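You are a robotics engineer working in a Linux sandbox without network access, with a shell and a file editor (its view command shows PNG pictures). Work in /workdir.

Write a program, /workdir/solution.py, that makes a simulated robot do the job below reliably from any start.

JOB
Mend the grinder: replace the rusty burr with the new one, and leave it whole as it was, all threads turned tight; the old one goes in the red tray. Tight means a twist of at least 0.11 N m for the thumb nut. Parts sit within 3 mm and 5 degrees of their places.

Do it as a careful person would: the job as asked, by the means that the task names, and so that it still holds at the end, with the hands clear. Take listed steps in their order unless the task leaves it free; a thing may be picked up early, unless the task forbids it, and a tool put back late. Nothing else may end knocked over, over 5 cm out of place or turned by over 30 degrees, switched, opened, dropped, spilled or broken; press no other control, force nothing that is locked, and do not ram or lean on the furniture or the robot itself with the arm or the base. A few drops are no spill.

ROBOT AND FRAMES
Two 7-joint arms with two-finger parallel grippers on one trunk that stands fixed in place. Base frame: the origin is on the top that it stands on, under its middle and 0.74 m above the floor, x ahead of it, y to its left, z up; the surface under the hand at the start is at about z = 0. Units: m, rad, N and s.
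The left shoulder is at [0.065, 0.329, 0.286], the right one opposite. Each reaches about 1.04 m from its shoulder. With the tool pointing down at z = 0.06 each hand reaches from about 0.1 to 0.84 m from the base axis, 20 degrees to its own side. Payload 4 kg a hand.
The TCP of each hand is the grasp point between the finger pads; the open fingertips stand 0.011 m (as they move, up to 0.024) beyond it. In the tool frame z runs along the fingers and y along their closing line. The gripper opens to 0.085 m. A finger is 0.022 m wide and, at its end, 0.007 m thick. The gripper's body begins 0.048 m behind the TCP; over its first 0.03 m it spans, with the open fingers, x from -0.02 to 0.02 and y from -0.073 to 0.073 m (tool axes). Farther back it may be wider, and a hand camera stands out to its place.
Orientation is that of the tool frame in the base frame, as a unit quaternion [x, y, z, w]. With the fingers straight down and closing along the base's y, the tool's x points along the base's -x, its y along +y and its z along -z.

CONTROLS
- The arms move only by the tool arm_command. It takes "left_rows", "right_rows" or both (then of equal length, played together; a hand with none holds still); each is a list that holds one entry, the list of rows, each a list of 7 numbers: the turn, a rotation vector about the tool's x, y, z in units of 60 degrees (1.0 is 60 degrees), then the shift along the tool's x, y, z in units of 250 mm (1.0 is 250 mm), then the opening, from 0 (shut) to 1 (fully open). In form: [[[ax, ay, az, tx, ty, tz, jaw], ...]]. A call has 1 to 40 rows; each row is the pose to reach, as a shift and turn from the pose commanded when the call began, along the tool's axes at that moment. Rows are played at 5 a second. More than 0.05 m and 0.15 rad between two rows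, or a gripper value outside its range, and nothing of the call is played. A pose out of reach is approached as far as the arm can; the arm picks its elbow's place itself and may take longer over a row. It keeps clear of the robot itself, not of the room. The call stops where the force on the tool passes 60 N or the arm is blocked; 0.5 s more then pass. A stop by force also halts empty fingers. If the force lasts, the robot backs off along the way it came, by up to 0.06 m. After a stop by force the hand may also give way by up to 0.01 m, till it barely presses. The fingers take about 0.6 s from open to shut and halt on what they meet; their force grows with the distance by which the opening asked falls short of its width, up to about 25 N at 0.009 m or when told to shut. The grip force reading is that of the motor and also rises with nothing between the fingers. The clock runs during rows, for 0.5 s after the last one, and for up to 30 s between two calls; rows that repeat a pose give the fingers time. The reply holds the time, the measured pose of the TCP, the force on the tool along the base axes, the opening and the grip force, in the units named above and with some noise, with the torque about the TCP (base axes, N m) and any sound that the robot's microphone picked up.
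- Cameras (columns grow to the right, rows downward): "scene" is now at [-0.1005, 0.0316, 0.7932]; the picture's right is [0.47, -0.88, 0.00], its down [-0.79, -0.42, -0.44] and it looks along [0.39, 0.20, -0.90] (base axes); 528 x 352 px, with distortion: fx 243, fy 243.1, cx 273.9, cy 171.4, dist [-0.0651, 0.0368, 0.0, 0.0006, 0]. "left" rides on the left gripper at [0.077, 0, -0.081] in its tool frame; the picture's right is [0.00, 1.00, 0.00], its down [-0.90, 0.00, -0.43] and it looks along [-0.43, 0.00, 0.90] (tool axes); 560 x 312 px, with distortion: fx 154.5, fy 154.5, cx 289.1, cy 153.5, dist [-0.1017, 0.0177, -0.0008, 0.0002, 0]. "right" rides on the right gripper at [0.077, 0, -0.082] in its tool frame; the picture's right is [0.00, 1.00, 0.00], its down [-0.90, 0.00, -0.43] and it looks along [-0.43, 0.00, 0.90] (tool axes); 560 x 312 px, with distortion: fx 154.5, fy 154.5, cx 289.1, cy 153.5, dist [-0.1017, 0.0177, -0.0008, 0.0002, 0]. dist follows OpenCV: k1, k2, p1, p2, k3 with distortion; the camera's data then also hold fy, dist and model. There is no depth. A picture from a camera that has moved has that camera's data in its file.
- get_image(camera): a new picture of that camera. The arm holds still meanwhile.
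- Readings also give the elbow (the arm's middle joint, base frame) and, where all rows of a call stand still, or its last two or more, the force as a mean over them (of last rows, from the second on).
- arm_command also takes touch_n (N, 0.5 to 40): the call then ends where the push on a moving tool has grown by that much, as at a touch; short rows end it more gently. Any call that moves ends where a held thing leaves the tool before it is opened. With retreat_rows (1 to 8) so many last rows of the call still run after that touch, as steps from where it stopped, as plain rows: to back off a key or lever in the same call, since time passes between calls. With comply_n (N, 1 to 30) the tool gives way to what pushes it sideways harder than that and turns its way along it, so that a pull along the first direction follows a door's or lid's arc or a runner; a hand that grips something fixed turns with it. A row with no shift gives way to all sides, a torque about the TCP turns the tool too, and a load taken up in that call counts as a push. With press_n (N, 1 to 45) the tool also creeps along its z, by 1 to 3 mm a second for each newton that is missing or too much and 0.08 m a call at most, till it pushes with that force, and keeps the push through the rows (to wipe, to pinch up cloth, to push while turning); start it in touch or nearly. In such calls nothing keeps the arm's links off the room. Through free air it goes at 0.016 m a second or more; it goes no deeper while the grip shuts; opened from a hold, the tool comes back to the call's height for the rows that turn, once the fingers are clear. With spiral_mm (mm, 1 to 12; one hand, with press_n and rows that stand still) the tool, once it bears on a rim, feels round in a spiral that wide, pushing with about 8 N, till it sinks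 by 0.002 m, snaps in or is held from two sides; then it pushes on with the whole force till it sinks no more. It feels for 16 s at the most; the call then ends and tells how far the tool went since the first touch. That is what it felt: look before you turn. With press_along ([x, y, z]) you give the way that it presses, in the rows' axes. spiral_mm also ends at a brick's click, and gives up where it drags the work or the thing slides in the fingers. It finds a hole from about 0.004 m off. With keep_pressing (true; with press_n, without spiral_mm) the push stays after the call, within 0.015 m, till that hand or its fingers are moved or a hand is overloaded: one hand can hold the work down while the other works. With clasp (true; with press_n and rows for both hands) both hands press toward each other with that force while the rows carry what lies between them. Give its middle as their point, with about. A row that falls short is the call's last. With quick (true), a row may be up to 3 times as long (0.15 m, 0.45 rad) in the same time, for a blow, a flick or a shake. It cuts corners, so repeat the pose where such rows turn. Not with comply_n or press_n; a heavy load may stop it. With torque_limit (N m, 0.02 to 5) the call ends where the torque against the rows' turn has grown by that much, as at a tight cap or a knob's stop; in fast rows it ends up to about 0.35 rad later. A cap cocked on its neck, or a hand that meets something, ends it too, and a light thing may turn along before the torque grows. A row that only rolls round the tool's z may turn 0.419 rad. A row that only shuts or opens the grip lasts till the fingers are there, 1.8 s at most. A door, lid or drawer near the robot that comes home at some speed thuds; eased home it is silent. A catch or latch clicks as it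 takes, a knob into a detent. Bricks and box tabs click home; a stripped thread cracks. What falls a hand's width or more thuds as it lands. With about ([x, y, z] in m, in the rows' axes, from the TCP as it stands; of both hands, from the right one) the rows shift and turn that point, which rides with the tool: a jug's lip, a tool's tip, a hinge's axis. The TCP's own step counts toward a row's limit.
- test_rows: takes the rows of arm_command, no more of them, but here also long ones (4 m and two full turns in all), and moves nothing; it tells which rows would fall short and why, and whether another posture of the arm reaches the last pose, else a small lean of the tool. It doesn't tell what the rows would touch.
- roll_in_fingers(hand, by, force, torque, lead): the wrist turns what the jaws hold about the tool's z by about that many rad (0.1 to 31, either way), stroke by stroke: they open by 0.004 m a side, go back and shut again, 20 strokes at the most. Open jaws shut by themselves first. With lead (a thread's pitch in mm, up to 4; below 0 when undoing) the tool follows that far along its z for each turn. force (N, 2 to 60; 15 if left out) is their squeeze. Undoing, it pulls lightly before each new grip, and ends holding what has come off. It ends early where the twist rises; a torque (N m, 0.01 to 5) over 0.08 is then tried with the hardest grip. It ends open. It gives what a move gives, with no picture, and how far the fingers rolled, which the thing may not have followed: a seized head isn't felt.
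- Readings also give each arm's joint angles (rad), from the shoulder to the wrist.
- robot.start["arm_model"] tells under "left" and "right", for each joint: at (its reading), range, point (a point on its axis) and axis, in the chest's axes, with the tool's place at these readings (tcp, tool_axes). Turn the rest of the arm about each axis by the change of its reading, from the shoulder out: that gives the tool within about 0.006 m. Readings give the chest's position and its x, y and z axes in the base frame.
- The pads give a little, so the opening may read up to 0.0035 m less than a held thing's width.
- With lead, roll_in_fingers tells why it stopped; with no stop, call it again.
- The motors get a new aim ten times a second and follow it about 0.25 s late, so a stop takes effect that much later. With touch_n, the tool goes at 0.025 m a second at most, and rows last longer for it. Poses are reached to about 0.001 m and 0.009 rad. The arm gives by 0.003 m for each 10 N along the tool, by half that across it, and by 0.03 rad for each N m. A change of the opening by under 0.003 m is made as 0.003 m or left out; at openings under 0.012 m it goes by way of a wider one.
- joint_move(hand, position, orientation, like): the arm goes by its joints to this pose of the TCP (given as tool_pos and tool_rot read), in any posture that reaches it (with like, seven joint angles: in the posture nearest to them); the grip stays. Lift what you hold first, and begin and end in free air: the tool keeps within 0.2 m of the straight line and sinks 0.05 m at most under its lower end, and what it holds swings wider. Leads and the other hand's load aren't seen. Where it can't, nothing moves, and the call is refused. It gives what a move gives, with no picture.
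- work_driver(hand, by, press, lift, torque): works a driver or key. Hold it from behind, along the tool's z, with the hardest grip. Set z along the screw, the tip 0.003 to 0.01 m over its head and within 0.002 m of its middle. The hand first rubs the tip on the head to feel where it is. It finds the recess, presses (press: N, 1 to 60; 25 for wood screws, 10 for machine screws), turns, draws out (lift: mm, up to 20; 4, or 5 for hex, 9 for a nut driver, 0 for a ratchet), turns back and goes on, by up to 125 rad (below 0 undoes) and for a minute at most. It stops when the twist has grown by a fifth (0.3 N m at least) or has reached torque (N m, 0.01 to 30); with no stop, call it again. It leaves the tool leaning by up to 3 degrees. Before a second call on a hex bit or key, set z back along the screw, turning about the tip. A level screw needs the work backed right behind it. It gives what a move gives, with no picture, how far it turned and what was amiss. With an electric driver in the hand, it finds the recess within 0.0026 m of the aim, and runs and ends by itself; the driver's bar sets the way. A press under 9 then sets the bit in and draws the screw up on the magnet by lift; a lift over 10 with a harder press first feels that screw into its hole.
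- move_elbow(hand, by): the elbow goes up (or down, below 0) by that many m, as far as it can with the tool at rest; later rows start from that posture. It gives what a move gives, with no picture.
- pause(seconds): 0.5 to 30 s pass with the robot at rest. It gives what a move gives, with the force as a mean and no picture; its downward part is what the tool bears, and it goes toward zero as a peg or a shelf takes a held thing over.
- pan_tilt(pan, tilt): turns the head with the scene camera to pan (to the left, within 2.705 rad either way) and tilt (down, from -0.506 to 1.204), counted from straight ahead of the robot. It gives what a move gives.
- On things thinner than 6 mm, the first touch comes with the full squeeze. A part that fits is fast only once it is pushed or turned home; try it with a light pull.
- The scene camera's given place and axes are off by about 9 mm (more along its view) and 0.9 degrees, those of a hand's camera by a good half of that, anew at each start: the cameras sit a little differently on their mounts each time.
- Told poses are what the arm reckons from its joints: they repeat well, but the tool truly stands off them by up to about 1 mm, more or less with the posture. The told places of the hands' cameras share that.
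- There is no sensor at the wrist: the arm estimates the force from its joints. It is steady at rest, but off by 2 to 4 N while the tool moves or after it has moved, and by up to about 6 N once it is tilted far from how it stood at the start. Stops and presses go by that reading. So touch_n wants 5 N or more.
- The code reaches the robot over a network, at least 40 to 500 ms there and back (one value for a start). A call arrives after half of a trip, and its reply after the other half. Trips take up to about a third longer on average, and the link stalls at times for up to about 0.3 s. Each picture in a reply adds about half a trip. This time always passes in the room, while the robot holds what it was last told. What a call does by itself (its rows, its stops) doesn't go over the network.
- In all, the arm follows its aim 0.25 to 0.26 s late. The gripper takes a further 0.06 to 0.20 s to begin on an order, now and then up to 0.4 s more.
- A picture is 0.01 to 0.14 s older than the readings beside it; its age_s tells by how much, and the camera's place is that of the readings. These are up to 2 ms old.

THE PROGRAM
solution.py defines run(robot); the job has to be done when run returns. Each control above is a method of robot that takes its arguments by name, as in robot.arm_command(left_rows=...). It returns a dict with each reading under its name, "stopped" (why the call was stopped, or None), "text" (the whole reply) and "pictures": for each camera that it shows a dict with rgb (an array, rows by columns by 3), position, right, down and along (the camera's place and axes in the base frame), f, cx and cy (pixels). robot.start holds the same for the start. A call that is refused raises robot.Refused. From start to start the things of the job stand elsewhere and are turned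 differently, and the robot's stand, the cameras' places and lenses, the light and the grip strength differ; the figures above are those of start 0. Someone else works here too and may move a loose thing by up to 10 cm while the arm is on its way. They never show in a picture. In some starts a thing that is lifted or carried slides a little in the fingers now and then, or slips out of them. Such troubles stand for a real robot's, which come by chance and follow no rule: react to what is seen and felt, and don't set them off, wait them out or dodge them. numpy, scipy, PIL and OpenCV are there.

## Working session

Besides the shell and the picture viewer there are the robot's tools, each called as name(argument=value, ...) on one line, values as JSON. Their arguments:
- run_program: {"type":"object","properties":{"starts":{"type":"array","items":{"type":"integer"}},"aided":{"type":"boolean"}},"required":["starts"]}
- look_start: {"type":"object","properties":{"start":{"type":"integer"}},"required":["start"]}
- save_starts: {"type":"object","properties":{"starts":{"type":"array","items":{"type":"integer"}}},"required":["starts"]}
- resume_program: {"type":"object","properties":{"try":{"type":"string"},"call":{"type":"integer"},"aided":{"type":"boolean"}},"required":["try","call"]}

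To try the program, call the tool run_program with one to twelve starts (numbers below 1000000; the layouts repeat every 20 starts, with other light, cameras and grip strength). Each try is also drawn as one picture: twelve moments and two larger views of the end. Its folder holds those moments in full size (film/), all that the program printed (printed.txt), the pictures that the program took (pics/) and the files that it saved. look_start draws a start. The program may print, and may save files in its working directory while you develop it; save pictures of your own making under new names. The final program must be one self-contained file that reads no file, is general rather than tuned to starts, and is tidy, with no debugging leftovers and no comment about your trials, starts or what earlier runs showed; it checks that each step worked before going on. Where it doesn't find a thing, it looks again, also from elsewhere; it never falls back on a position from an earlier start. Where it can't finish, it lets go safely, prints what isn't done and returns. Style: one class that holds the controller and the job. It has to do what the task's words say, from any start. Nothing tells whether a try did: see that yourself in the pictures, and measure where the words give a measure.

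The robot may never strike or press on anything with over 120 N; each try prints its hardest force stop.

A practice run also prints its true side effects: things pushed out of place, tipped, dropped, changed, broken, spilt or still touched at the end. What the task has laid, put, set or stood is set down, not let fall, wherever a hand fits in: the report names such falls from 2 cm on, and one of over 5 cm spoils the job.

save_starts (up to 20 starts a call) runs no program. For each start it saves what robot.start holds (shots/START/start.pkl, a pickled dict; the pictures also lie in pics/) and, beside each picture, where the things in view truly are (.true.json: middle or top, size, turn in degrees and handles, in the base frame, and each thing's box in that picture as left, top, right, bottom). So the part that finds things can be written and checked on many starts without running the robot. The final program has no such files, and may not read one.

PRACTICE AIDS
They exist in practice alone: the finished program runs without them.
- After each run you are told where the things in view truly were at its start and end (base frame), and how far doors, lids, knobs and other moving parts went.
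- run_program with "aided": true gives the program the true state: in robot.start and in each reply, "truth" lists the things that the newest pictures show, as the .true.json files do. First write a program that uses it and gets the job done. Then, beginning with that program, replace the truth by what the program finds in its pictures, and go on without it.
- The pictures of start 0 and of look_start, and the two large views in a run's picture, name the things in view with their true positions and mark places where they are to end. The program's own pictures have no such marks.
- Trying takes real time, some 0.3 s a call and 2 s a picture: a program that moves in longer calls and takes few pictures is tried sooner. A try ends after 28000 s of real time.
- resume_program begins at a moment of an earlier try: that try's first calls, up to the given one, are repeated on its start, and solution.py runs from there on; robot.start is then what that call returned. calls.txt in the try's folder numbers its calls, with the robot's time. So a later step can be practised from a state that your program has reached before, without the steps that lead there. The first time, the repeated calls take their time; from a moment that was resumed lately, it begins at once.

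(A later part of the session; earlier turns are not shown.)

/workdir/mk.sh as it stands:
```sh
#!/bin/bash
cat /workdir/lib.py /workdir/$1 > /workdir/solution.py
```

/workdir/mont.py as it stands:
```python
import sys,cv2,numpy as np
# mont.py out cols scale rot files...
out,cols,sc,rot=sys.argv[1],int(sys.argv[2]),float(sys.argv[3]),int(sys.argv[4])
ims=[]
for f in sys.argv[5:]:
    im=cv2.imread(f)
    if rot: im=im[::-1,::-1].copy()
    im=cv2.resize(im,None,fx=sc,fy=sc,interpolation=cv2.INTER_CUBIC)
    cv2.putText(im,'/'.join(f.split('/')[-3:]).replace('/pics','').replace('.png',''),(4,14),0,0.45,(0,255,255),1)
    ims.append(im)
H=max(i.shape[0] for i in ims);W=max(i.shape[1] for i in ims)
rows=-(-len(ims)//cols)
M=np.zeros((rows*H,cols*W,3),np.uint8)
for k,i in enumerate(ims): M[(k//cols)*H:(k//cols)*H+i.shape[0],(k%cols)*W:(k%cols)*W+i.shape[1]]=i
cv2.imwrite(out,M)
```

View /workdir/pics/m.png

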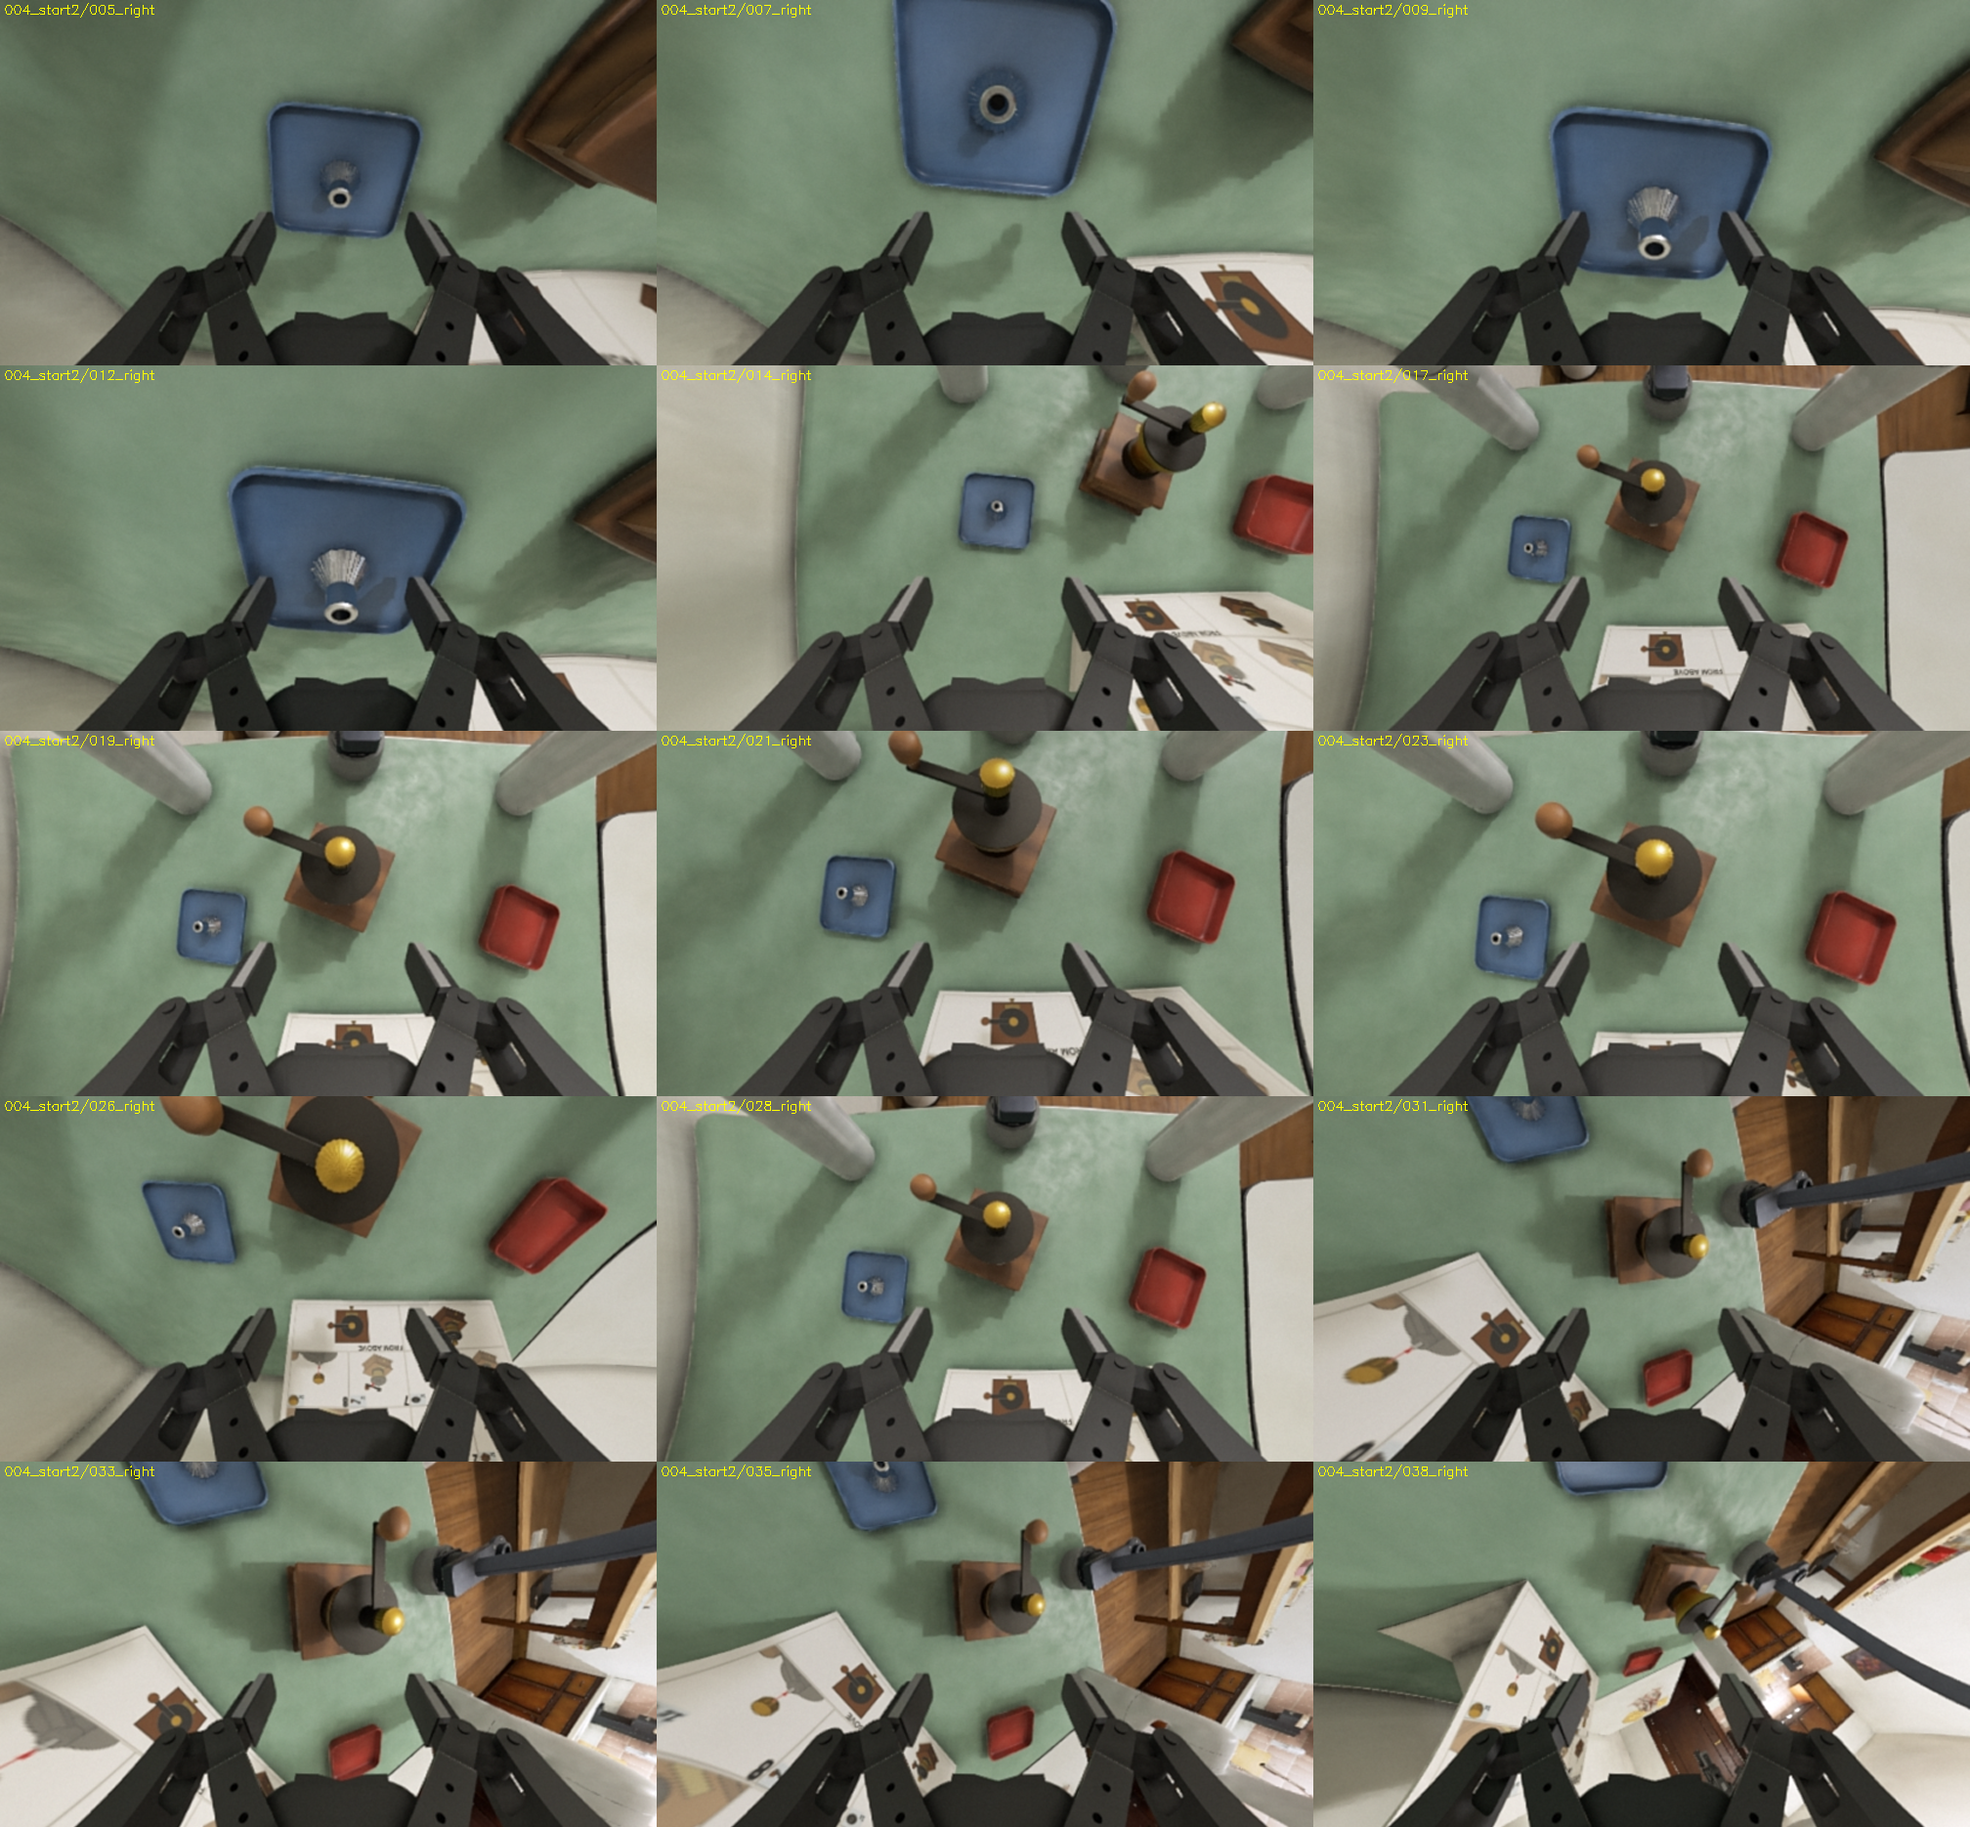

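```bash
cd /workdir && cat > lib.py <<'E'
import numpy as np, cv2, math
from scipy.spatial.transform import Rotation as Rot

def down(yaw=0.0):
    return Rot.from_euler('z', yaw).as_matrix() @ np.diag([-1.0, 1.0, -1.0])
def tilt(yaw, a):
    return down(yaw) @ Rot.from_euler('y', -a).as_matrix()
def tip(g):
    return 0.011 + math.sqrt(0.0575**2-(0.037-(0.085-g)/2)**2) - 0.044

CAM_P = np.array([0.077, 0, -0.081])
CAM_R = np.array([[0,1,0],[-0.9026,0,-0.4305],[-0.4305,0,0.9026]]).T

class Base:
    def __init__(self, robot):
        self.r = robot
        self.last = robot.start
        self.cmd = {}
        self.jaw = {h: (0.0 if robot.start[h+'_finger_force']>5 else min(1.0,robot.start[h+'_finger_gap']/0.085)) for h in ('left','right')}
        for h in ('left','right'): self.sync(h)
    def pose(self, h):
        return np.array(self.last[h+'_tool_pos']), Rot.from_quat(self.last[h+'_tool_rot']).as_matrix()
    def sync(self, h):
        self.cmd[h] = self.pose(h)
    def rows(self, h, wps, step=0.04, astep=0.13):
        p0, R0 = self.cmd[h]
        p, R, j = p0, R0, self.jaw[h]
        out = []
        for (q, Q, jj) in wps:
            q = p if q is None else np.array(q, float); Q = R if Q is None else Q; jj = j if jj is None else jj
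            rv = Rot.from_matrix(R.T @ Q).as_rotvec()
            n = max(1, math.ceil(np.linalg.norm(q-p)/step), math.ceil(np.linalg.norm(rv)/astep))
            for i in range(1, n+1):
                out.append((p+(q-p)*i/n, R @ Rot.from_rotvec(rv*i/n).as_matrix(), jj))
            p, R, j = q, Q, jj
        return out
    def enc(self, h, poses):
        p0, R0 = self.cmd[h]
        return [[*(Rot.from_matrix(R0.T@R).as_rotvec()/(math.pi/3)), *(R0.T@(p-p0)/0.25), float(j)] for p,R,j in poses]
    def path(self, h, wps, step=0.04, astep=0.13, show=True, **kw):
        poses = self.rows(h, wps, step, astep)
        while poses:
            n = 40 if astep*40<3 or all(Rot.from_matrix(self.cmd[h][1].T@q[1]).magnitude()<3 for q in poses[:40]) else 20
            part, poses = poses[:n], poses[n:]
            rows = [[float(x) for x in r] for r in self.enc(h, part)]
            self.last = self.r.arm_command(**{h+'_rows':[rows]}, **kw)
            self.jaw[h] = part[-1][2]
            self.cmd[h] = part[-1][:2]
            self.err = self.pose(h)[0]-self.cmd[h][0]
            if self.last['stopped'] or 'press_n' in kw or 'comply_n' in kw or 'out of reach' in self.last['text'] or np.linalg.norm(self.err)>0.008:
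                self.sync(h)
                if self.last['stopped']: break
        if show: self.show(h)
        return self.last
    def move(self, h, p=None, R=None, jaw=None, **kw):
        return self.path(h, [(p,R,jaw)], **kw)
    def rel(self, h, d, **kw):
        return self.move(h, self.cmd[h][0]+np.array(d), **kw)
    def grip(self, h, w, n=1, **kw):
        return self.path(h, [(None,None,min(1,w/0.085))]*n, **kw)
    def call(self, h, name, **kw):
        self.last = getattr(self.r,name)(**kw)
        self.err=self.pose(h)[0]-self.cmd[h][0]
        if name!='pause':
            self.sync(h)
        if name=='roll_in_fingers':
            self.jaw[h] = 0.0 if self.last[h+'_finger_force']>5 else min(1.0,self.last[h+'_finger_gap']/0.085)
        self.show(h,name)
        return self.last
    def show(self, h, tag=''):
        l = self.last
        extra=[x for x in l['text'].split('\n') if not x.startswith(('left_','right_','time','chest','head','truth')) and 'joints allow' not in x]
        R=self.pose(h)[1]
        print(tag, h[0], 't', l['time'], l[h+'_tool_pos'], 'yaw %.1f'%math.degrees(math.atan2(-R[0,1],R[1,1])), 'e', np.round(1000*self.err,1), 'F', l[h+'_ft_force'], 'T', l[h+'_ft_torque'], 'gap', l[h+'_finger_gap'], l[h+'_finger_force'], l['stopped'] or '', extra or '')
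    def look(self, h, names=()):
        r = self.r.get_image(camera=h)
        for t in r.get('truth',[]):
            if any(n in t['name'] for n in names): print('   T',t['name'],t.get('centre'),t['size'],t['yaw'],t.get('tilt'),t.get('foot_top_z'))
        return r['pictures'][h]
E
cat > e3.py <<'E'

def run(robot):
    b = Base(robot)
    g = np.array([0.249,-0.029,0.0])
    b.move('left',[0.33,0.30,0.30])
    b.move('right',[0.35,-0.2,0.32])
    Rl = tilt(-1.3, 0.9)
    b.move('left',[0.25,0.16,0.2],Rl)
    b.move('left',g+[-0.03,0.105,0.04],Rl)
    b.look('left')
    b.move('left',g+[-0.02,0.07,0.10],Rl)
    b.look('left')
    b.move('left',g+[-0.035,0.125,0.06],Rl)
    b.move('right',g+[0,0,0.23],down(0.3),0.5)
    b.move('right',g+[0,0,0.175])
    b.look('left'); b.look('right')
    b.call('right','roll_in_fingers',hand='right',by=-12,force=25,lead=-1.0)
    b.look('left',['nut','crank','grinder']); b.look('right')
E
./mk.sh e3.py
```

```text
(no output)
```

run_program(starts=[2], aided=true)

```text
start 2: the program ran to its end; ended at 90 s after 15 calls; force stops 0; side effects: none; picture: runs/005_start2/film.png
truly, at the start (base frame, m): coffee grinder middle [0.249, -0.029, 0.079], turned -113.0 degrees; grounds drawer middle [0.23, -0.021, 0.031], turned -113.0 degrees; new burr middle [0.325, -0.266, 0.022], turned -6.0 degrees; mill hopper middle [0.249, -0.029, 0.097], turned -113.0 degrees; hopper cover middle [0.249, -0.029, 0.125], turned -113.0 degrees; mill crank middle [0.232, -0.068, 0.153], turned -113.0 degrees; thumb nut middle [0.249, -0.029, 0.157], turned -113.0 degrees; scrap tray top [0.33, 0.306, 0.004], turned -112.0 degrees; mill leaflet middle [0.581, 0.087, 0.133], turned -91.0 degrees; spares tray middle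 [0.325, -0.266, 0.006], turned -96.0 degrees; red tray middle [0.33, 0.306, 0.013], turned -112.0 degrees
truly, at the end (base frame, m): coffee grinder middle [0.249, -0.029, 0.079], turned -113.0 degrees; grounds drawer middle [0.23, -0.021, 0.031], turned -113.0 degrees; new burr middle [0.325, -0.266, 0.022], turned -6.0 degrees; mill hopper middle [0.249, -0.029, 0.097], turned -113.0 degrees; hopper cover middle [0.249, -0.029, 0.125], turned -113.0 degrees; mill crank middle [0.232, -0.07, 0.15], turned -112.0 degrees; thumb nut middle [0.249, -0.029, 0.159], turned -150.0 degrees; scrap tray top [0.33, 0.306, 0.004], turned -112.0 degrees; red tray middle [0.33, 0.306, 0.013], turned -112.0 degrees; spares tray middle [0.325, -0.266, 0.006], turned -96.0 degrees; mill leaflet middle [0.581, 0.087, 0.133], turned -91.0 degrees
 l t 2.7 [0.3295, 0.3, 0.3] yaw -0.1 e [-0.5  0.   0. ] F [2.0, -1.7, 1.2] T [0.36, 0.38, -0.04] gap 0.0851 0.1  
 r t 4.2 [0.35, -0.2002, 0.3194] yaw -0.1 e [ 0.  -0.2 -0.6] F [-0.6, 0.3, 0.5] T [-0.16, -0.03, 0.02] gap 0.0851 0.0  
 l t 10.6 [0.2795, 0.2117, 0.2368] yaw -47.6 e [29.5 51.7 36.8] F [2.0, -0.1, 0.3] T [-0.16, 0.71, -0.16] gap 0.0851 0.1  ['left hand out of reach, approached as far as the arm can: row 8 (row 8: joint 4 at its end (1 is at the shoulder); short by 0.007 m and 0.052 rad)']
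 l t 11.5 [0.2797, 0.212, 0.2372] yaw -47.4 e [ 60.7 136.  197.2] F [2.1, 0.1, 0.7] T [-0.17, 0.74, -0.2] gap 0.0851 0.1  ['left hand out of reach, approached as far as the arm can: row 1 (row 1: joint 4 at its end (1 is at the shoulder); short by 0.035 m and 0.087 rad)']
 l t 13.4 [0.2799, 0.2108, 0.2367] yaw -47.6 e [ 50.9 169.8 136.7] F [0.6, -0.3, -0.4] T [-0.27, 0.48, -0.03] gap 0.0851 0.0  ['left hand out of reach, approached as far as the arm can: row 1 (row 1: joint 4 at its end (1 is at the shoulder); short by 0.037 m and 0.087 rad)']
 l t 14.7 [0.2799, 0.2108, 0.2367] yaw -47.6 e [ 65.9 114.8 176.7] F [0.9, -0.6, -0.3] T [-0.23, 0.52, -0.04] gap 0.0851 0.1  ['left hand out of reach, approached as far as the arm can: row 1 (row 1: joint 4 at its end (1 is at the shoulder); short by 0.037 m and 0.087 rad)']
 r t 17.3 [0.2492, -0.0289, 0.2299] yaw 17.2 e [ 0.2  0.1 -0.1] F [0.9, -0.2, 1.7] T [-0.14, 0.17, 0.0] gap 0.0433 0.0  
 r t 18.4 [0.2498, -0.0298, 0.1747] yaw 17.2 e [ 0.8 -0.8 -0.3] F [-1.6, 0.0, 1.9] T [-0.23, -0.23, 0.08] gap 0.0433 0.1  
roll_in_fingers r t 89.0 [0.2491, -0.0292, 0.1774] yaw -15.4 e [ 0.1 -0.2  2.4] F [-2.0, 0.6, 0.1] T [-0.31, -0.32, -0.01] gap 0.0403 0.0  ['fingers rolled: -12.008', 'strokes: 6']
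   T coffee grinder [0.249, -0.029, 0.079] [0.132, 0.132, 0.159] -113.0 0 [0.0, 0.159]
   T mill crank [0.232, -0.07, 0.15] [0.109, 0.026, 0.034] -112.0 5 [0.128, 0.172]
   T thumb nut [0.249, -0.029, 0.159] [0.027, 0.027, 0.019] -150.0 0 [0.15, 0.169]
```

```bash
cd /workdir && ls runs/005_start2/pics/*.png; cat runs/005_start2/calls.txt; python3 mont.py pics/m.png 2 1.6 1 $(ls runs/005_start2/pics/*right.png | tail -2) $(ls runs/005_start2/pics/*left.png | tail -2)
```

```text
runs/005_start2/pics/000_left.png
runs/005_start2/pics/000_right.png
runs/005_start2/pics/000_scene.png
runs/005_start2/pics/006_left.png
runs/005_start2/pics/008_left.png
runs/005_start2/pics/013_left.png
runs/005_start2/pics/014_right.png
runs/005_start2/pics/017_left.png
runs/005_start2/pics/018_right.png
1 2.7 s arm_command
2 4.2 s arm_command
3 10.6 s arm_command
4 11.5 s arm_command
5 11.8 s get_image
6 13.4 s arm_command
7 13.6 s get_image
8 14.7 s arm_command
9 17.3 s arm_command
10 18.4 s arm_command
11 18.6 s get_image
12 19.0 s get_image
13 89.0 s roll_in_fingers
14 89.2 s get_image
15 89.5 s get_image
```

View /workdir/pics/m.png

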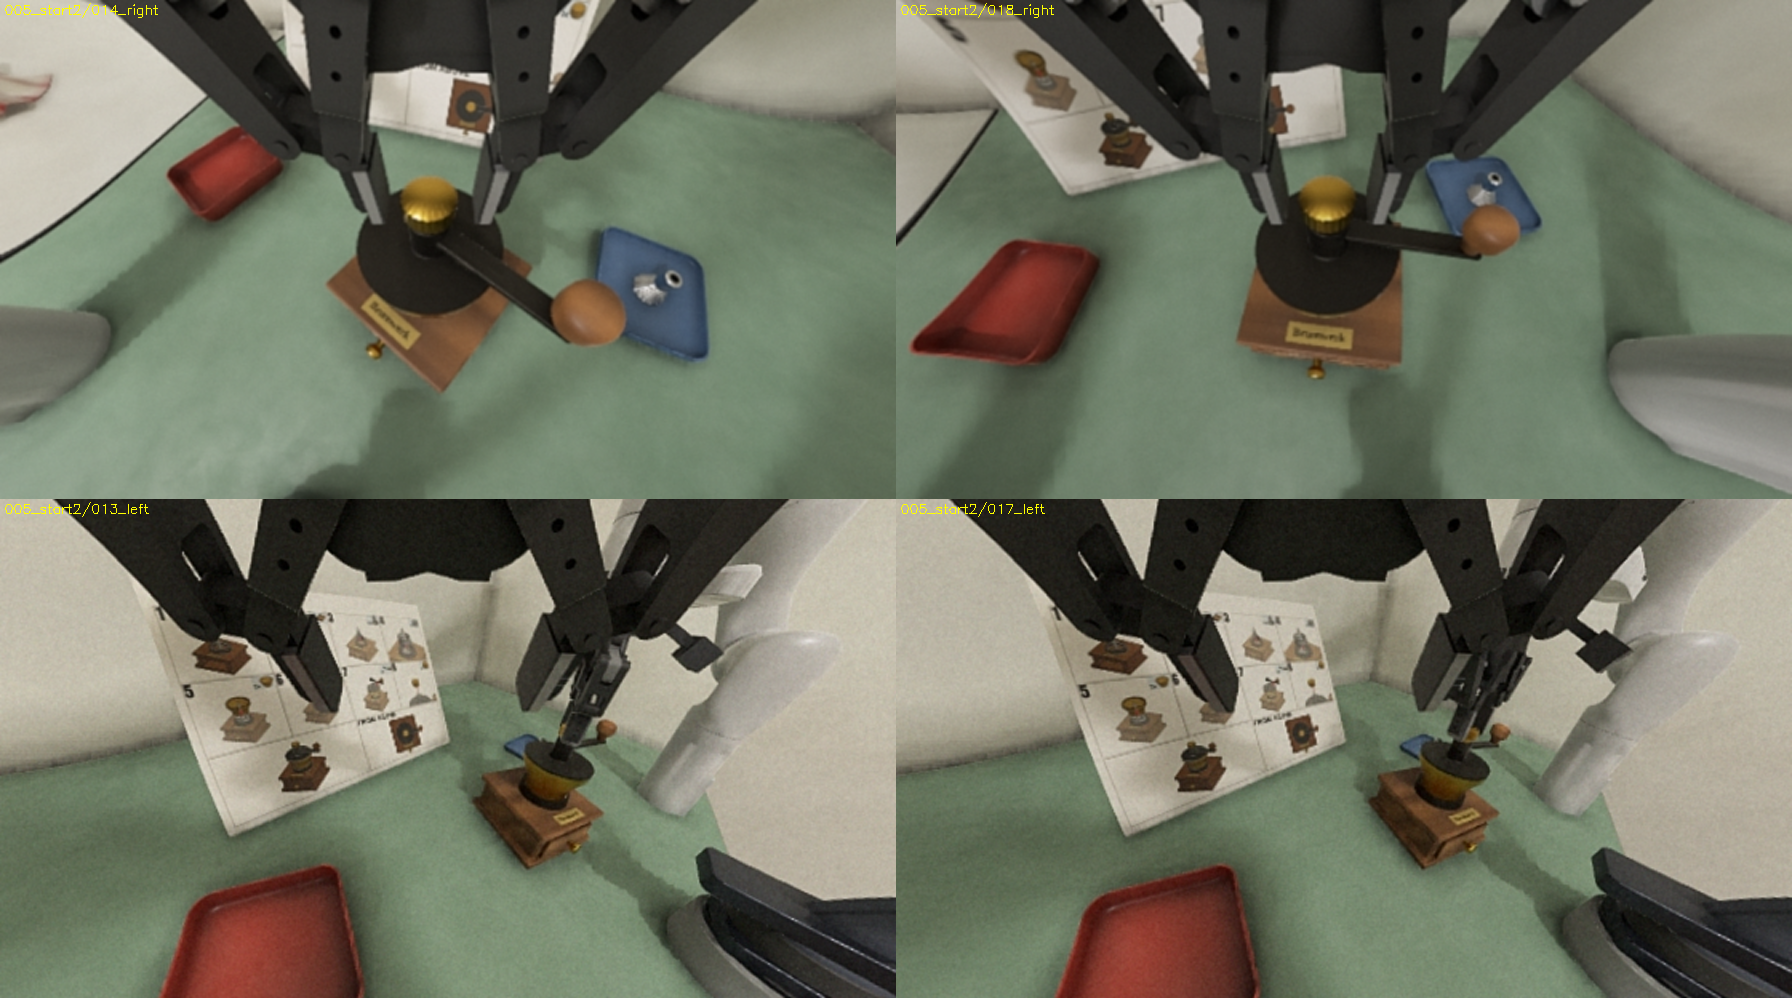

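View /workdir/runs/005_start2/film.png

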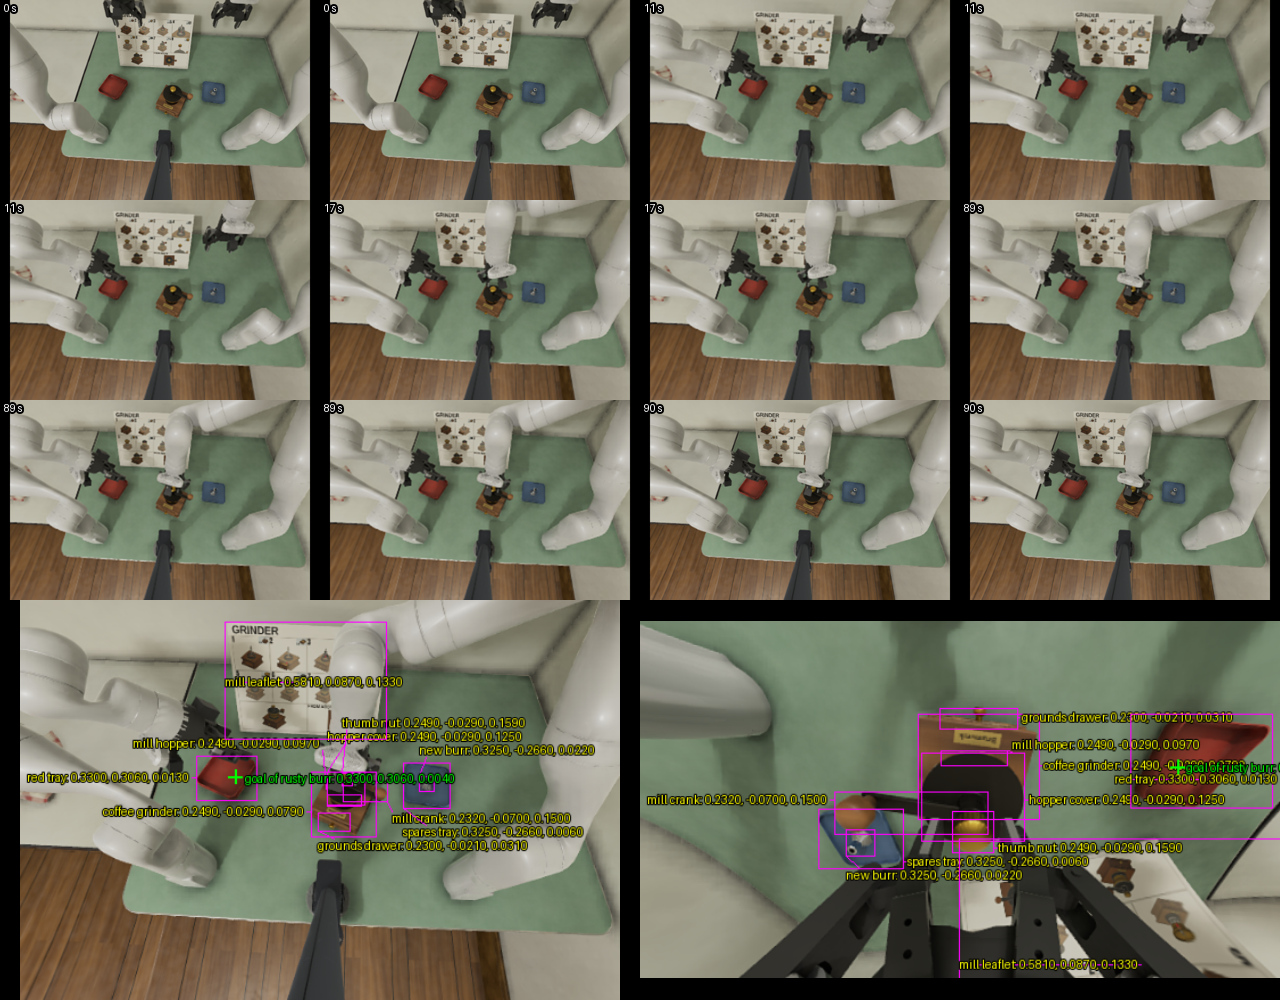

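```bash
cd /workdir && cat > e4.py <<'E'

def run(robot):
    b = Base(robot)
    h='right'
    g = np.array([0.249,-0.029,0.0])
    b.call(h,'roll_in_fingers',hand=h,by=-31,force=25,lead=-1.25)
    b.look(h,['nut','crank','grinder'])
E
./mk.sh e4.py
```

```text
(no output)
```

resume_program(try="runs/005_start2", call=13, aided=true)

```text
start 2: the program ran to its end; ended at 165 s after 2 calls; force stops 0; side effects: none; picture: runs/006_start2/film.png
truly, at the start (base frame, m): coffee grinder middle [0.249, -0.029, 0.079], turned -113.0 degrees; grounds drawer middle [0.23, -0.021, 0.031], turned -113.0 degrees; new burr middle [0.325, -0.266, 0.022], turned -6.0 degrees; mill hopper middle [0.249, -0.029, 0.097], turned -113.0 degrees; hopper cover middle [0.249, -0.029, 0.125], turned -113.0 degrees; mill crank middle [0.232, -0.068, 0.153], turned -113.0 degrees; thumb nut middle [0.249, -0.029, 0.157], turned -113.0 degrees; scrap tray top [0.33, 0.306, 0.004], turned -112.0 degrees; mill leaflet middle [0.581, 0.087, 0.133], turned -91.0 degrees; spares tray middle [0.325, -0.266, 0.006], turned -96.0 degrees; red tray middle [0.33, 0.306, 0.013], turned -112.0 degrees
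truly, at the end (base frame, m): coffee grinder middle [0.249, -0.029, 0.079], turned -113.0 degrees; grounds drawer middle [0.23, -0.021, 0.031], turned -113.0 degrees; new burr middle [0.325, -0.266, 0.022], turned -6.0 degrees; mill hopper middle [0.249, -0.029, 0.097], turned -113.0 degrees; hopper cover middle [0.249, -0.029, 0.125], turned -113.0 degrees; mill crank middle [0.231, -0.069, 0.149], turned -112.0 degrees; thumb nut middle [0.249, -0.029, 0.162], turned -21.0 degrees; scrap tray top [0.33, 0.306, 0.004], turned -112.0 degrees; red tray middle [0.33, 0.306, 0.013], turned -112.0 degrees; spares tray middle [0.325, -0.266, 0.006], turned -96.0 degrees; mill leaflet middle [0.581, 0.087, 0.133], turned -91.0 degrees
roll_in_fingers r t 164.8 [0.2483, -0.0291, 0.1807] yaw 114.8 e [-0.9  0.2  3.4] F [-1.0, 1.8, 0.9] T [-0.32, -0.15, 0.0] gap 0.0396 0.0  ['fingers rolled: -14.835', 'strokes: 6']
   T coffee grinder [0.249, -0.029, 0.079] [0.132, 0.132, 0.159] -113.0 0 [0.0, 0.159]
   T mill crank [0.231, -0.069, 0.149] [0.109, 0.026, 0.034] -112.0 8 [0.124, 0.173]
   T thumb nut [0.249, -0.029, 0.162] [0.027, 0.027, 0.019] -21.0 0 [0.152, 0.171]
```

```bash
cd /workdir && cat >> lib.py <<'E'
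    def j7(self,h):
        return self.last[h+'_joint angles'][6]*(1 if h=='right' else -1)
    def roll(self, h, ang, jaw, pre=1, dz=0.0, **kw):
        n = math.ceil(abs(ang)/0.41)
        rows = [[0,0,0,0,0,0,jaw]]*pre + [[0,0,-ang*i/n/(math.pi/3),0,0,0,jaw] for i in range(1,n+1)]
        if dz: rows += [rows[-1][:5]+[-dz/0.25,jaw]]*1
        self.last = self.r.arm_command(**{h+'_rows':[rows]}, **kw)
        p,R = self.cmd[h]
        self.cmd[h] = (p-R[:,2]*dz, R@Rot.from_euler('z',-ang).as_matrix()); self.jaw[h]=jaw
        self.err = self.pose(h)[0]-self.cmd[h][0]
        if self.last['stopped'] or 'out of reach' in self.last['text'] or 'press_n' in kw: self.sync(h)
        self.show(h,'roll j7 %.2f'%self.j7(h))
E
cat > e5.py <<'E'

def run(robot):
    b = Base(robot)
    h='right'
    g = np.array([0.249,-0.029,0.0])
    print(b.last['right_joint angles'])
    b.move(h,g+[0,0,0.180],down(2.0),0.45)
    for k in range(6):
        b.roll(h,-2.8-b.j7(h),0.45)
        b.roll(h,5.6,0.0,dz=0.0009)
        print(b.last['right_joint angles'])
        b.look(h,['nut','grinder'])
        b.call(h,'pause',seconds=0.5)
        f0=b.last[h+'_ft_force'][2]
        b.path(h,[(b.cmd[h][0]+[0,0,0.002],None,None)]*3)
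        if b.last[h+'_ft_force'][2]>f0-2: 
            print('free?')
            break
        b.rel(h,[0,0,-0.002])
    b.look(h,['nut','grinder','crank'])
E
./mk.sh e5.py
```

```text
(no output)
```

resume_program(try="runs/006_start2", call=14, aided=true)

```text
start 2: the program ran to its end; ended at 210 s after 19 calls; force stops 0; side effects: mill nut is still touched; picture: runs/007_start2/film.png
truly, at the start (base frame, m): coffee grinder middle [0.249, -0.029, 0.079], turned -113.0 degrees; grounds drawer middle [0.23, -0.021, 0.031], turned -113.0 degrees; new burr middle [0.325, -0.266, 0.022], turned -6.0 degrees; mill hopper middle [0.249, -0.029, 0.097], turned -113.0 degrees; hopper cover middle [0.249, -0.029, 0.125], turned -113.0 degrees; mill crank middle [0.232, -0.068, 0.153], turned -113.0 degrees; thumb nut middle [0.249, -0.029, 0.157], turned -113.0 degrees; scrap tray top [0.33, 0.306, 0.004], turned -112.0 degrees; mill leaflet middle [0.581, 0.087, 0.133], turned -91.0 degrees; spares tray middle [0.325, -0.266, 0.006], turned -96.0 degrees; red tray middle [0.33, 0.306, 0.013], turned -112.0 degrees
truly, at the end (base frame, m): coffee grinder middle [0.249, -0.029, 0.079], turned -112.0 degrees; grounds drawer middle [0.23, -0.021, 0.031], turned -112.0 degrees; new burr middle [0.325, -0.266, 0.022], turned -6.0 degrees; mill hopper middle [0.249, -0.029, 0.097], turned -112.0 degrees; hopper cover middle [0.249, -0.029, 0.125], turned -112.0 degrees; mill crank middle [0.232, -0.07, 0.149], turned -112.0 degrees; thumb nut middle [0.249, -0.029, 0.166], turned -143.0 degrees; scrap tray top [0.33, 0.306, 0.004], turned -112.0 degrees; red tray middle [0.33, 0.306, 0.013], turned -112.0 degrees; spares tray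 middle [0.325, -0.266, 0.006], turned -96.0 degrees; mill leaflet middle [0.581, 0.087, 0.133], turned -91.0 degrees
59 27.1  
[0.192, 1.211, -1.899, 1.962, 1.107, 1.714, 2.646]
   T coffee grinder [0.249, -0.029, 0.08] [0.132, 0.132, 0.159] -112.0 0 [0.0, 0.159]
   T thumb nut [0.249, -0.029, 0.163] [0.027, 0.027, 0.019] -64.0 0 [0.153, 0.172]
pause r t 178.4 [0.249, -0.0293, 0.1808] yaw 100.6 e [ 0.  -0.3 -0.1] F [-3.6, -4.1, -1.1] T [-0.26, 0.34, 0.04] gap 0.0259 26.6  
 r t 179.8 [0.2489, -0.0295, 0.1808] yaw 100.9 e [-0.1 -0.5 -2.1] F [-3.8, 0.7, -6.4] T [-0.55, 0.27, 0.04] gap 0.0259 27.0  
 r t 180.7 [0.2489, -0.0294, 0.1808] yaw 100.9 e [-0.1 -0.4 -0.1] F [-3.7, -2.2, -1.3] T [-0.55, 0.3, 0.04] gap 0.0259 26.8  
roll j7 -0.71 r t 186.4 [0.2494, -0.0283, 0.1813] yaw 147.8 e [0.4 0.7 0.4] F [-0.8, 0.1, 1.0] T [-0.17, -0.23, 0.01] gap 0.0385 0.1  
roll j7 2.79 r t 192.0 [0.2491, -0.0287, 0.1818] yaw 109.0 e [ 0.1  0.3 -0. ] F [-2.3, -0.7, 1.9] T [-0.11, -0.29, 0.07] gap 0.0266 26.5  
[0.197, 1.215, -1.904, 1.958, 1.108, 1.724, 2.793]
   T coffee grinder [0.249, -0.029, 0.079] [0.132, 0.132, 0.159] -112.0 0 [0.0, 0.159]
   T thumb nut [0.249, -0.029, 0.164] [0.027, 0.027, 0.019] -103.0 1 [0.154, 0.173]
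pause r t 193.6 [0.2489, -0.0289, 0.1818] yaw 109.0 e [-0.1  0.1 -0. ] F [-1.5, 0.0, 2.2] T [-0.1, -0.29, 0.06] gap 0.0266 27.2  
 r t 194.9 [0.249, -0.0289, 0.1838] yaw 109.0 e [ 0.   0.1 -0. ] F [-2.5, -0.7, -1.2] T [-0.02, -0.41, 0.0] gap 0.0266 26.8  
 r t 195.9 [0.2491, -0.0288, 0.182] yaw 109.0 e [0.1 0.2 0.2] F [-1.8, 0.2, -1.4] T [-0.15, -0.28, 0.01] gap 0.0266 27.1  
roll j7 -0.64 r t 201.1 [0.2486, -0.0291, 0.1821] yaw 148.2 e [-0.4 -0.1  0.3] F [0.2, 1.7, 1.4] T [-0.44, 0.0, 0.05] gap 0.0381 0.0  
roll j7 2.78 r t 206.6 [0.2491, -0.0287, 0.1824] yaw 109.3 e [ 0.1  0.3 -0.3] F [-3.2, -1.1, 1.3] T [-0.11, -0.13, 0.0] gap 0.0263 26.2  
[0.208, 1.236, -1.927, 1.96, 1.119, 1.752, 2.779]
   T coffee grinder [0.249, -0.029, 0.079] [0.132, 0.132, 0.159] -112.0 0 [0.0, 0.159]
   T thumb nut [0.249, -0.029, 0.164] [0.027, 0.027, 0.019] -143.0 0 [0.154, 0.173]
pause r t 208.2 [0.2491, -0.0288, 0.1823] yaw 109.3 e [ 0.1  0.2 -0.4] F [-1.9, -0.9, 1.3] T [-0.06, -0.14, 0.0] gap 0.0263 26.9  
 r t 209.5 [0.2489, -0.0288, 0.1845] yaw 109.3 e [-0.1  0.2 -0.2] F [-1.5, 1.2, 0.7] T [-0.35, -0.1, -0.03] gap 0.0263 27.1  
free?
   T coffee grinder [0.249, -0.029, 0.079] [0.132, 0.132, 0.159] -112.0 0 [0.0, 0.159]
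   T mill crank [0.232, -0.07, 0.149] [0.109, 0.026, 0.034] -112.0 8 [0.124, 0.173]
   T thumb nut [0.249, -0.029, 0.166] [0.027, 0.027, 0.019] -143.0 0 [0.156, 0.175]
```

```bash
cd /workdir; cat runs/006_start2/calls.txt | tail -4; cat runs/007*/printed.txt
```

```text
12 19.0 s get_image
13 89.0 s roll_in_fingers
14 164.8 s roll_in_fingers
15 165.0 s get_image
[0.122, 0.981, -1.688, 1.974, 0.993, 1.44, 3.051]
 r t 165.7 [0.2493, -0.0288, 0.1803] yaw 114.8 e [0.3 0.2 0.3] F [-0.2, -0.1, -0.3] T [-0.1, -0.04, 0.09] gap 0.0396 0.0  
roll j7 -0.79 r t 171.1 [0.2489, -0.0283, 0.1803] yaw 139.5 e [-0.1  0.7  0.3] F [-1.2, 1.9, -0.7] T [-0.46, -0.23, 0.0] gap 0.0396 0.1  
roll j7 2.65 r t 176.8 [0.249, -0.0292, 0.1809] yaw 100.6 e [ 0.  -0.2  0. ] F [-3.7, -3.9, -1.4] T [-0.25, 0.28, 0.02] gap 0.0259 27.1  
[0.192, 1.211, -1.899, 1.962, 1.107, 1.714, 2.646]
   T coffee grinder [0.249, -0.029, 0.08] [0.132, 0.132, 0.159] -112.0 0 [0.0, 0.159]
   T thumb nut [0.249, -0.029, 0.163] [0.027, 0.027, 0.019] -64.0 0 [0.153, 0.172]
pause r t 178.4 [0.249, -0.0293, 0.1808] yaw 100.6 e [ 0.  -0.3 -0.1] F [-3.6, -4.1, -1.1] T [-0.26, 0.34, 0.04] gap 0.0259 26.6  
 r t 179.8 [0.2489, -0.0295, 0.1808] yaw 100.9 e [-0.1 -0.5 -2.1] F [-3.8, 0.7, -6.4] T [-0.55, 0.27, 0.04] gap 0.0259 27.0  
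 r t 180.7 [0.2489, -0.0294, 0.1808] yaw 100.9 e [-0.1 -0.4 -0.1] F [-3.7, -2.2, -1.3] T [-0.55, 0.3, 0.04] gap 0.0259 26.8  
roll j7 -0.71 r t 186.4 [0.2494, -0.0283, 0.1813] yaw 147.8 e [0.4 0.7 0.4] F [-0.8, 0.1, 1.0] T [-0.17, -0.23, 0.01] gap 0.0385 0.1  
roll j7 2.79 r t 192.0 [0.2491, -0.0287, 0.1818] yaw 109.0 e [ 0.1  0.3 -0. ] F [-2.3, -0.7, 1.9] T [-0.11, -0.29, 0.07] gap 0.0266 26.5  
[0.197, 1.215, -1.904, 1.958, 1.108, 1.724, 2.793]
   T coffee grinder [0.249, -0.029, 0.079] [0.132, 0.132, 0.159] -112.0 0 [0.0, 0.159]
   T thumb nut [0.249, -0.029, 0.164] [0.027, 0.027, 0.019] -103.0 1 [0.154, 0.173]
pause r t 193.6 [0.2489, -0.0289, 0.1818] yaw 109.0 e [-0.1  0.1 -0. ] F [-1.5, 0.0, 2.2] T [-0.1, -0.29, 0.06] gap 0.0266 27.2  
 r t 194.9 [0.249, -0.0289, 0.1838] yaw 109.0 e [ 0.   0.1 -0. ] F [-2.5, -0.7, -1.2] T [-0.02, -0.41, 0.0] gap 0.0266 26.8  
 r t 195.9 [0.2491, -0.0288, 0.182] yaw 109.0 e [0.1 0.2 0.2] F [-1.8, 0.2, -1.4] T [-0.15, -0.28, 0.01] gap 0.0266 27.1  
roll j7 -0.64 r t 201.1 [0.2486, -0.0291, 0.1821] yaw 148.2 e [-0.4 -0.1  0.3] F [0.2, 1.7, 1.4] T [-0.44, 0.0, 0.05] gap 0.0381 0.0  
roll j7 2.78 r t 206.6 [0.2491, -0.0287, 0.1824] yaw 109.3 e [ 0.1  0.3 -0.3] F [-3.2, -1.1, 1.3] T [-0.11, -0.13, 0.0] gap 0.0263 26.2  
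[0.208, 1.236, -1.927, 1.96, 1.119, 1.752, 2.779]
   T coffee grinder [0.249, -0.029, 0.079] [0.132, 0.132, 0.159] -112.0 0 [0.0, 0.159]
   T thumb nut [0.249, -0.029, 0.164] [0.027, 0.027, 0.019] -143.0 0 [0.154, 0.173]
pause r t 208.2 [0.2491, -0.0288, 0.1823] yaw 109.3 e [ 0.1  0.2 -0.4] F [-1.9, -0.9, 1.3] T [-0.06, -0.14, 0.0] gap 0.0263 26.9  
 r t 209.5 [0.2489, -0.0288, 0.1845] yaw 109.3 e [-0.1  0.2 -0.2] F [-1.5, 1.2, 0.7] T [-0.35, -0.1, -0.03] gap 0.0263 27.1  
free?
   T coffee grinder [0.249, -0.029, 0.079] [0.132, 0.132, 0.159] -112.0 0 [0.0, 0.159]
   T mill crank [0.232, -0.07, 0.149] [0.109, 0.026, 0.034] -112.0 8 [0.124, 0.173]
   T thumb nut [0.249, -0.029, 0.166] [0.027, 0.027, 0.019] -143.0 0 [0.156, 0.175]
```

```bash
cd /workdir && sed -i "s/l\['stopped'\] or '', extra or '')/l['stopped'] or '', extra or '', l[h+'_joint angles'] if 'roll' in tag else '')/" lib.py && cat > e6.py <<'E'

def run(robot):
    b = Base(robot)
    h='right'
    g = np.array([0.348,-0.088,0.0]); gy=math.radians(-114)
    Rl = tilt(-1.75, 0.9)
    b.move('left',[0.42,0.10,0.30],tilt(-1.0,0.3))
    b.move('left',g+[0.02,0.125,0.2],Rl)
    b.move('left',g+[0.018,0.10,0.11],Rl)
    b.look('left')
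    b.move(h,g+[0,0,0.26],down(0.0),0.45)
    b.look(h)
    b.move(h,g+[0,0,0.175])
    b.roll(h,0.6,0.45)
    for k in range(9):
        b.roll(h,-4.4,0.45, quick=(k==1))
        b.roll(h,4.4,0.0,dz=0.0007, quick=(k==2))
    b.look(h,['nut','grinder']); b.look('left')
    b.rel(h,[0,0,0.003])
    b.rel(h,[0,0,0.03])
    b.move(h,None,down(0))
    b.look(h,['nut','grinder','crank']); b.look('left')
    # nut down
    spots={'nut':np.array([0.20,-0.08,0]),'crank':np.array([0.44,-0.25,0]),'cover':np.array([0.20,-0.17,0])}
    b.move(h,spots['nut']+[0,0,0.21])
    b.move(h,spots['nut']+[0,0,0.04])
    b.move(h,spots['nut']+[0,0,0.020],touch_n=6)
    b.grip(h,0.05)
    b.rel(h,[0,0,0.03])
    b.look(h,['nut'])
    b.rel(h,[0,0,0.15])
    b.move(h,g+[0.05,0,0.2],down(0),0.5)
    b.look(h,['crank'])
    b.move(h,g+[0.0,0,0.2],down(gy))
    b.move(h,g+[0.0,0,0.162])
    b.look(h,['crank'])
    b.grip(h,0)
    b.look(h,['crank'])
    b.rel(h,[0,0,0.012],step=0.004)
    b.look(h,['crank','grinder']); b.look('left')
    b.rel(h,[0,0,0.03],step=0.008)
    b.look(h,['crank','grinder']); b.look('left')
    b.move(h,spots['crank']+[0,0,0.2])
    b.move(h,spots['crank']+[0,0,0.05])
    b.move(h,spots['crank']+[0,0,0.022],touch_n=6)
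    b.look(h,['crank'])
    b.grip(h,0.05)
    b.rel(h,[0,0,0.03])
    b.look(h,['crank'])
    b.rel(h,[0,0,0.15])
    b.move(h,g+[0.05,0,0.19],down(0),0.5)
    b.look(h)
    b.move(h,g+[0.0,0,0.19],down(0),0.6)
    b.move(h,g+[0.0,0,0.149])
    b.look(h)
    b.grip(h,0)
    b.rel(h,[0,0,0.012],step=0.004)
    b.look(h,['cover','grinder','hopper']); b.look('left')
    b.rel(h,[0,0,0.045],step=0.008)
    b.look(h,['cover','grinder','hopper']); b.look('left')
    b.move(h,[0.21,-0.18,0.206])
    b.move(h,[0.21,-0.18,0.05])
    b.move(h,[0.21,-0.18,0.03],touch_n=6)
    b.grip(h,0.05)
    b.rel(h,[0,0,0.03])
    b.look(h,['cover'])
    b.rel(h,[0,0,0.13])
    b.move(h,g+[0.07,0,0.17],down(0),1)
    b.look(h,['hopper','burr'])
    b.move(h,g+[0.0,0,0.15],down(0),1)
    b.look(h); b.look('left')
E
./mk.sh e6.py
```

```text
(no output)
```

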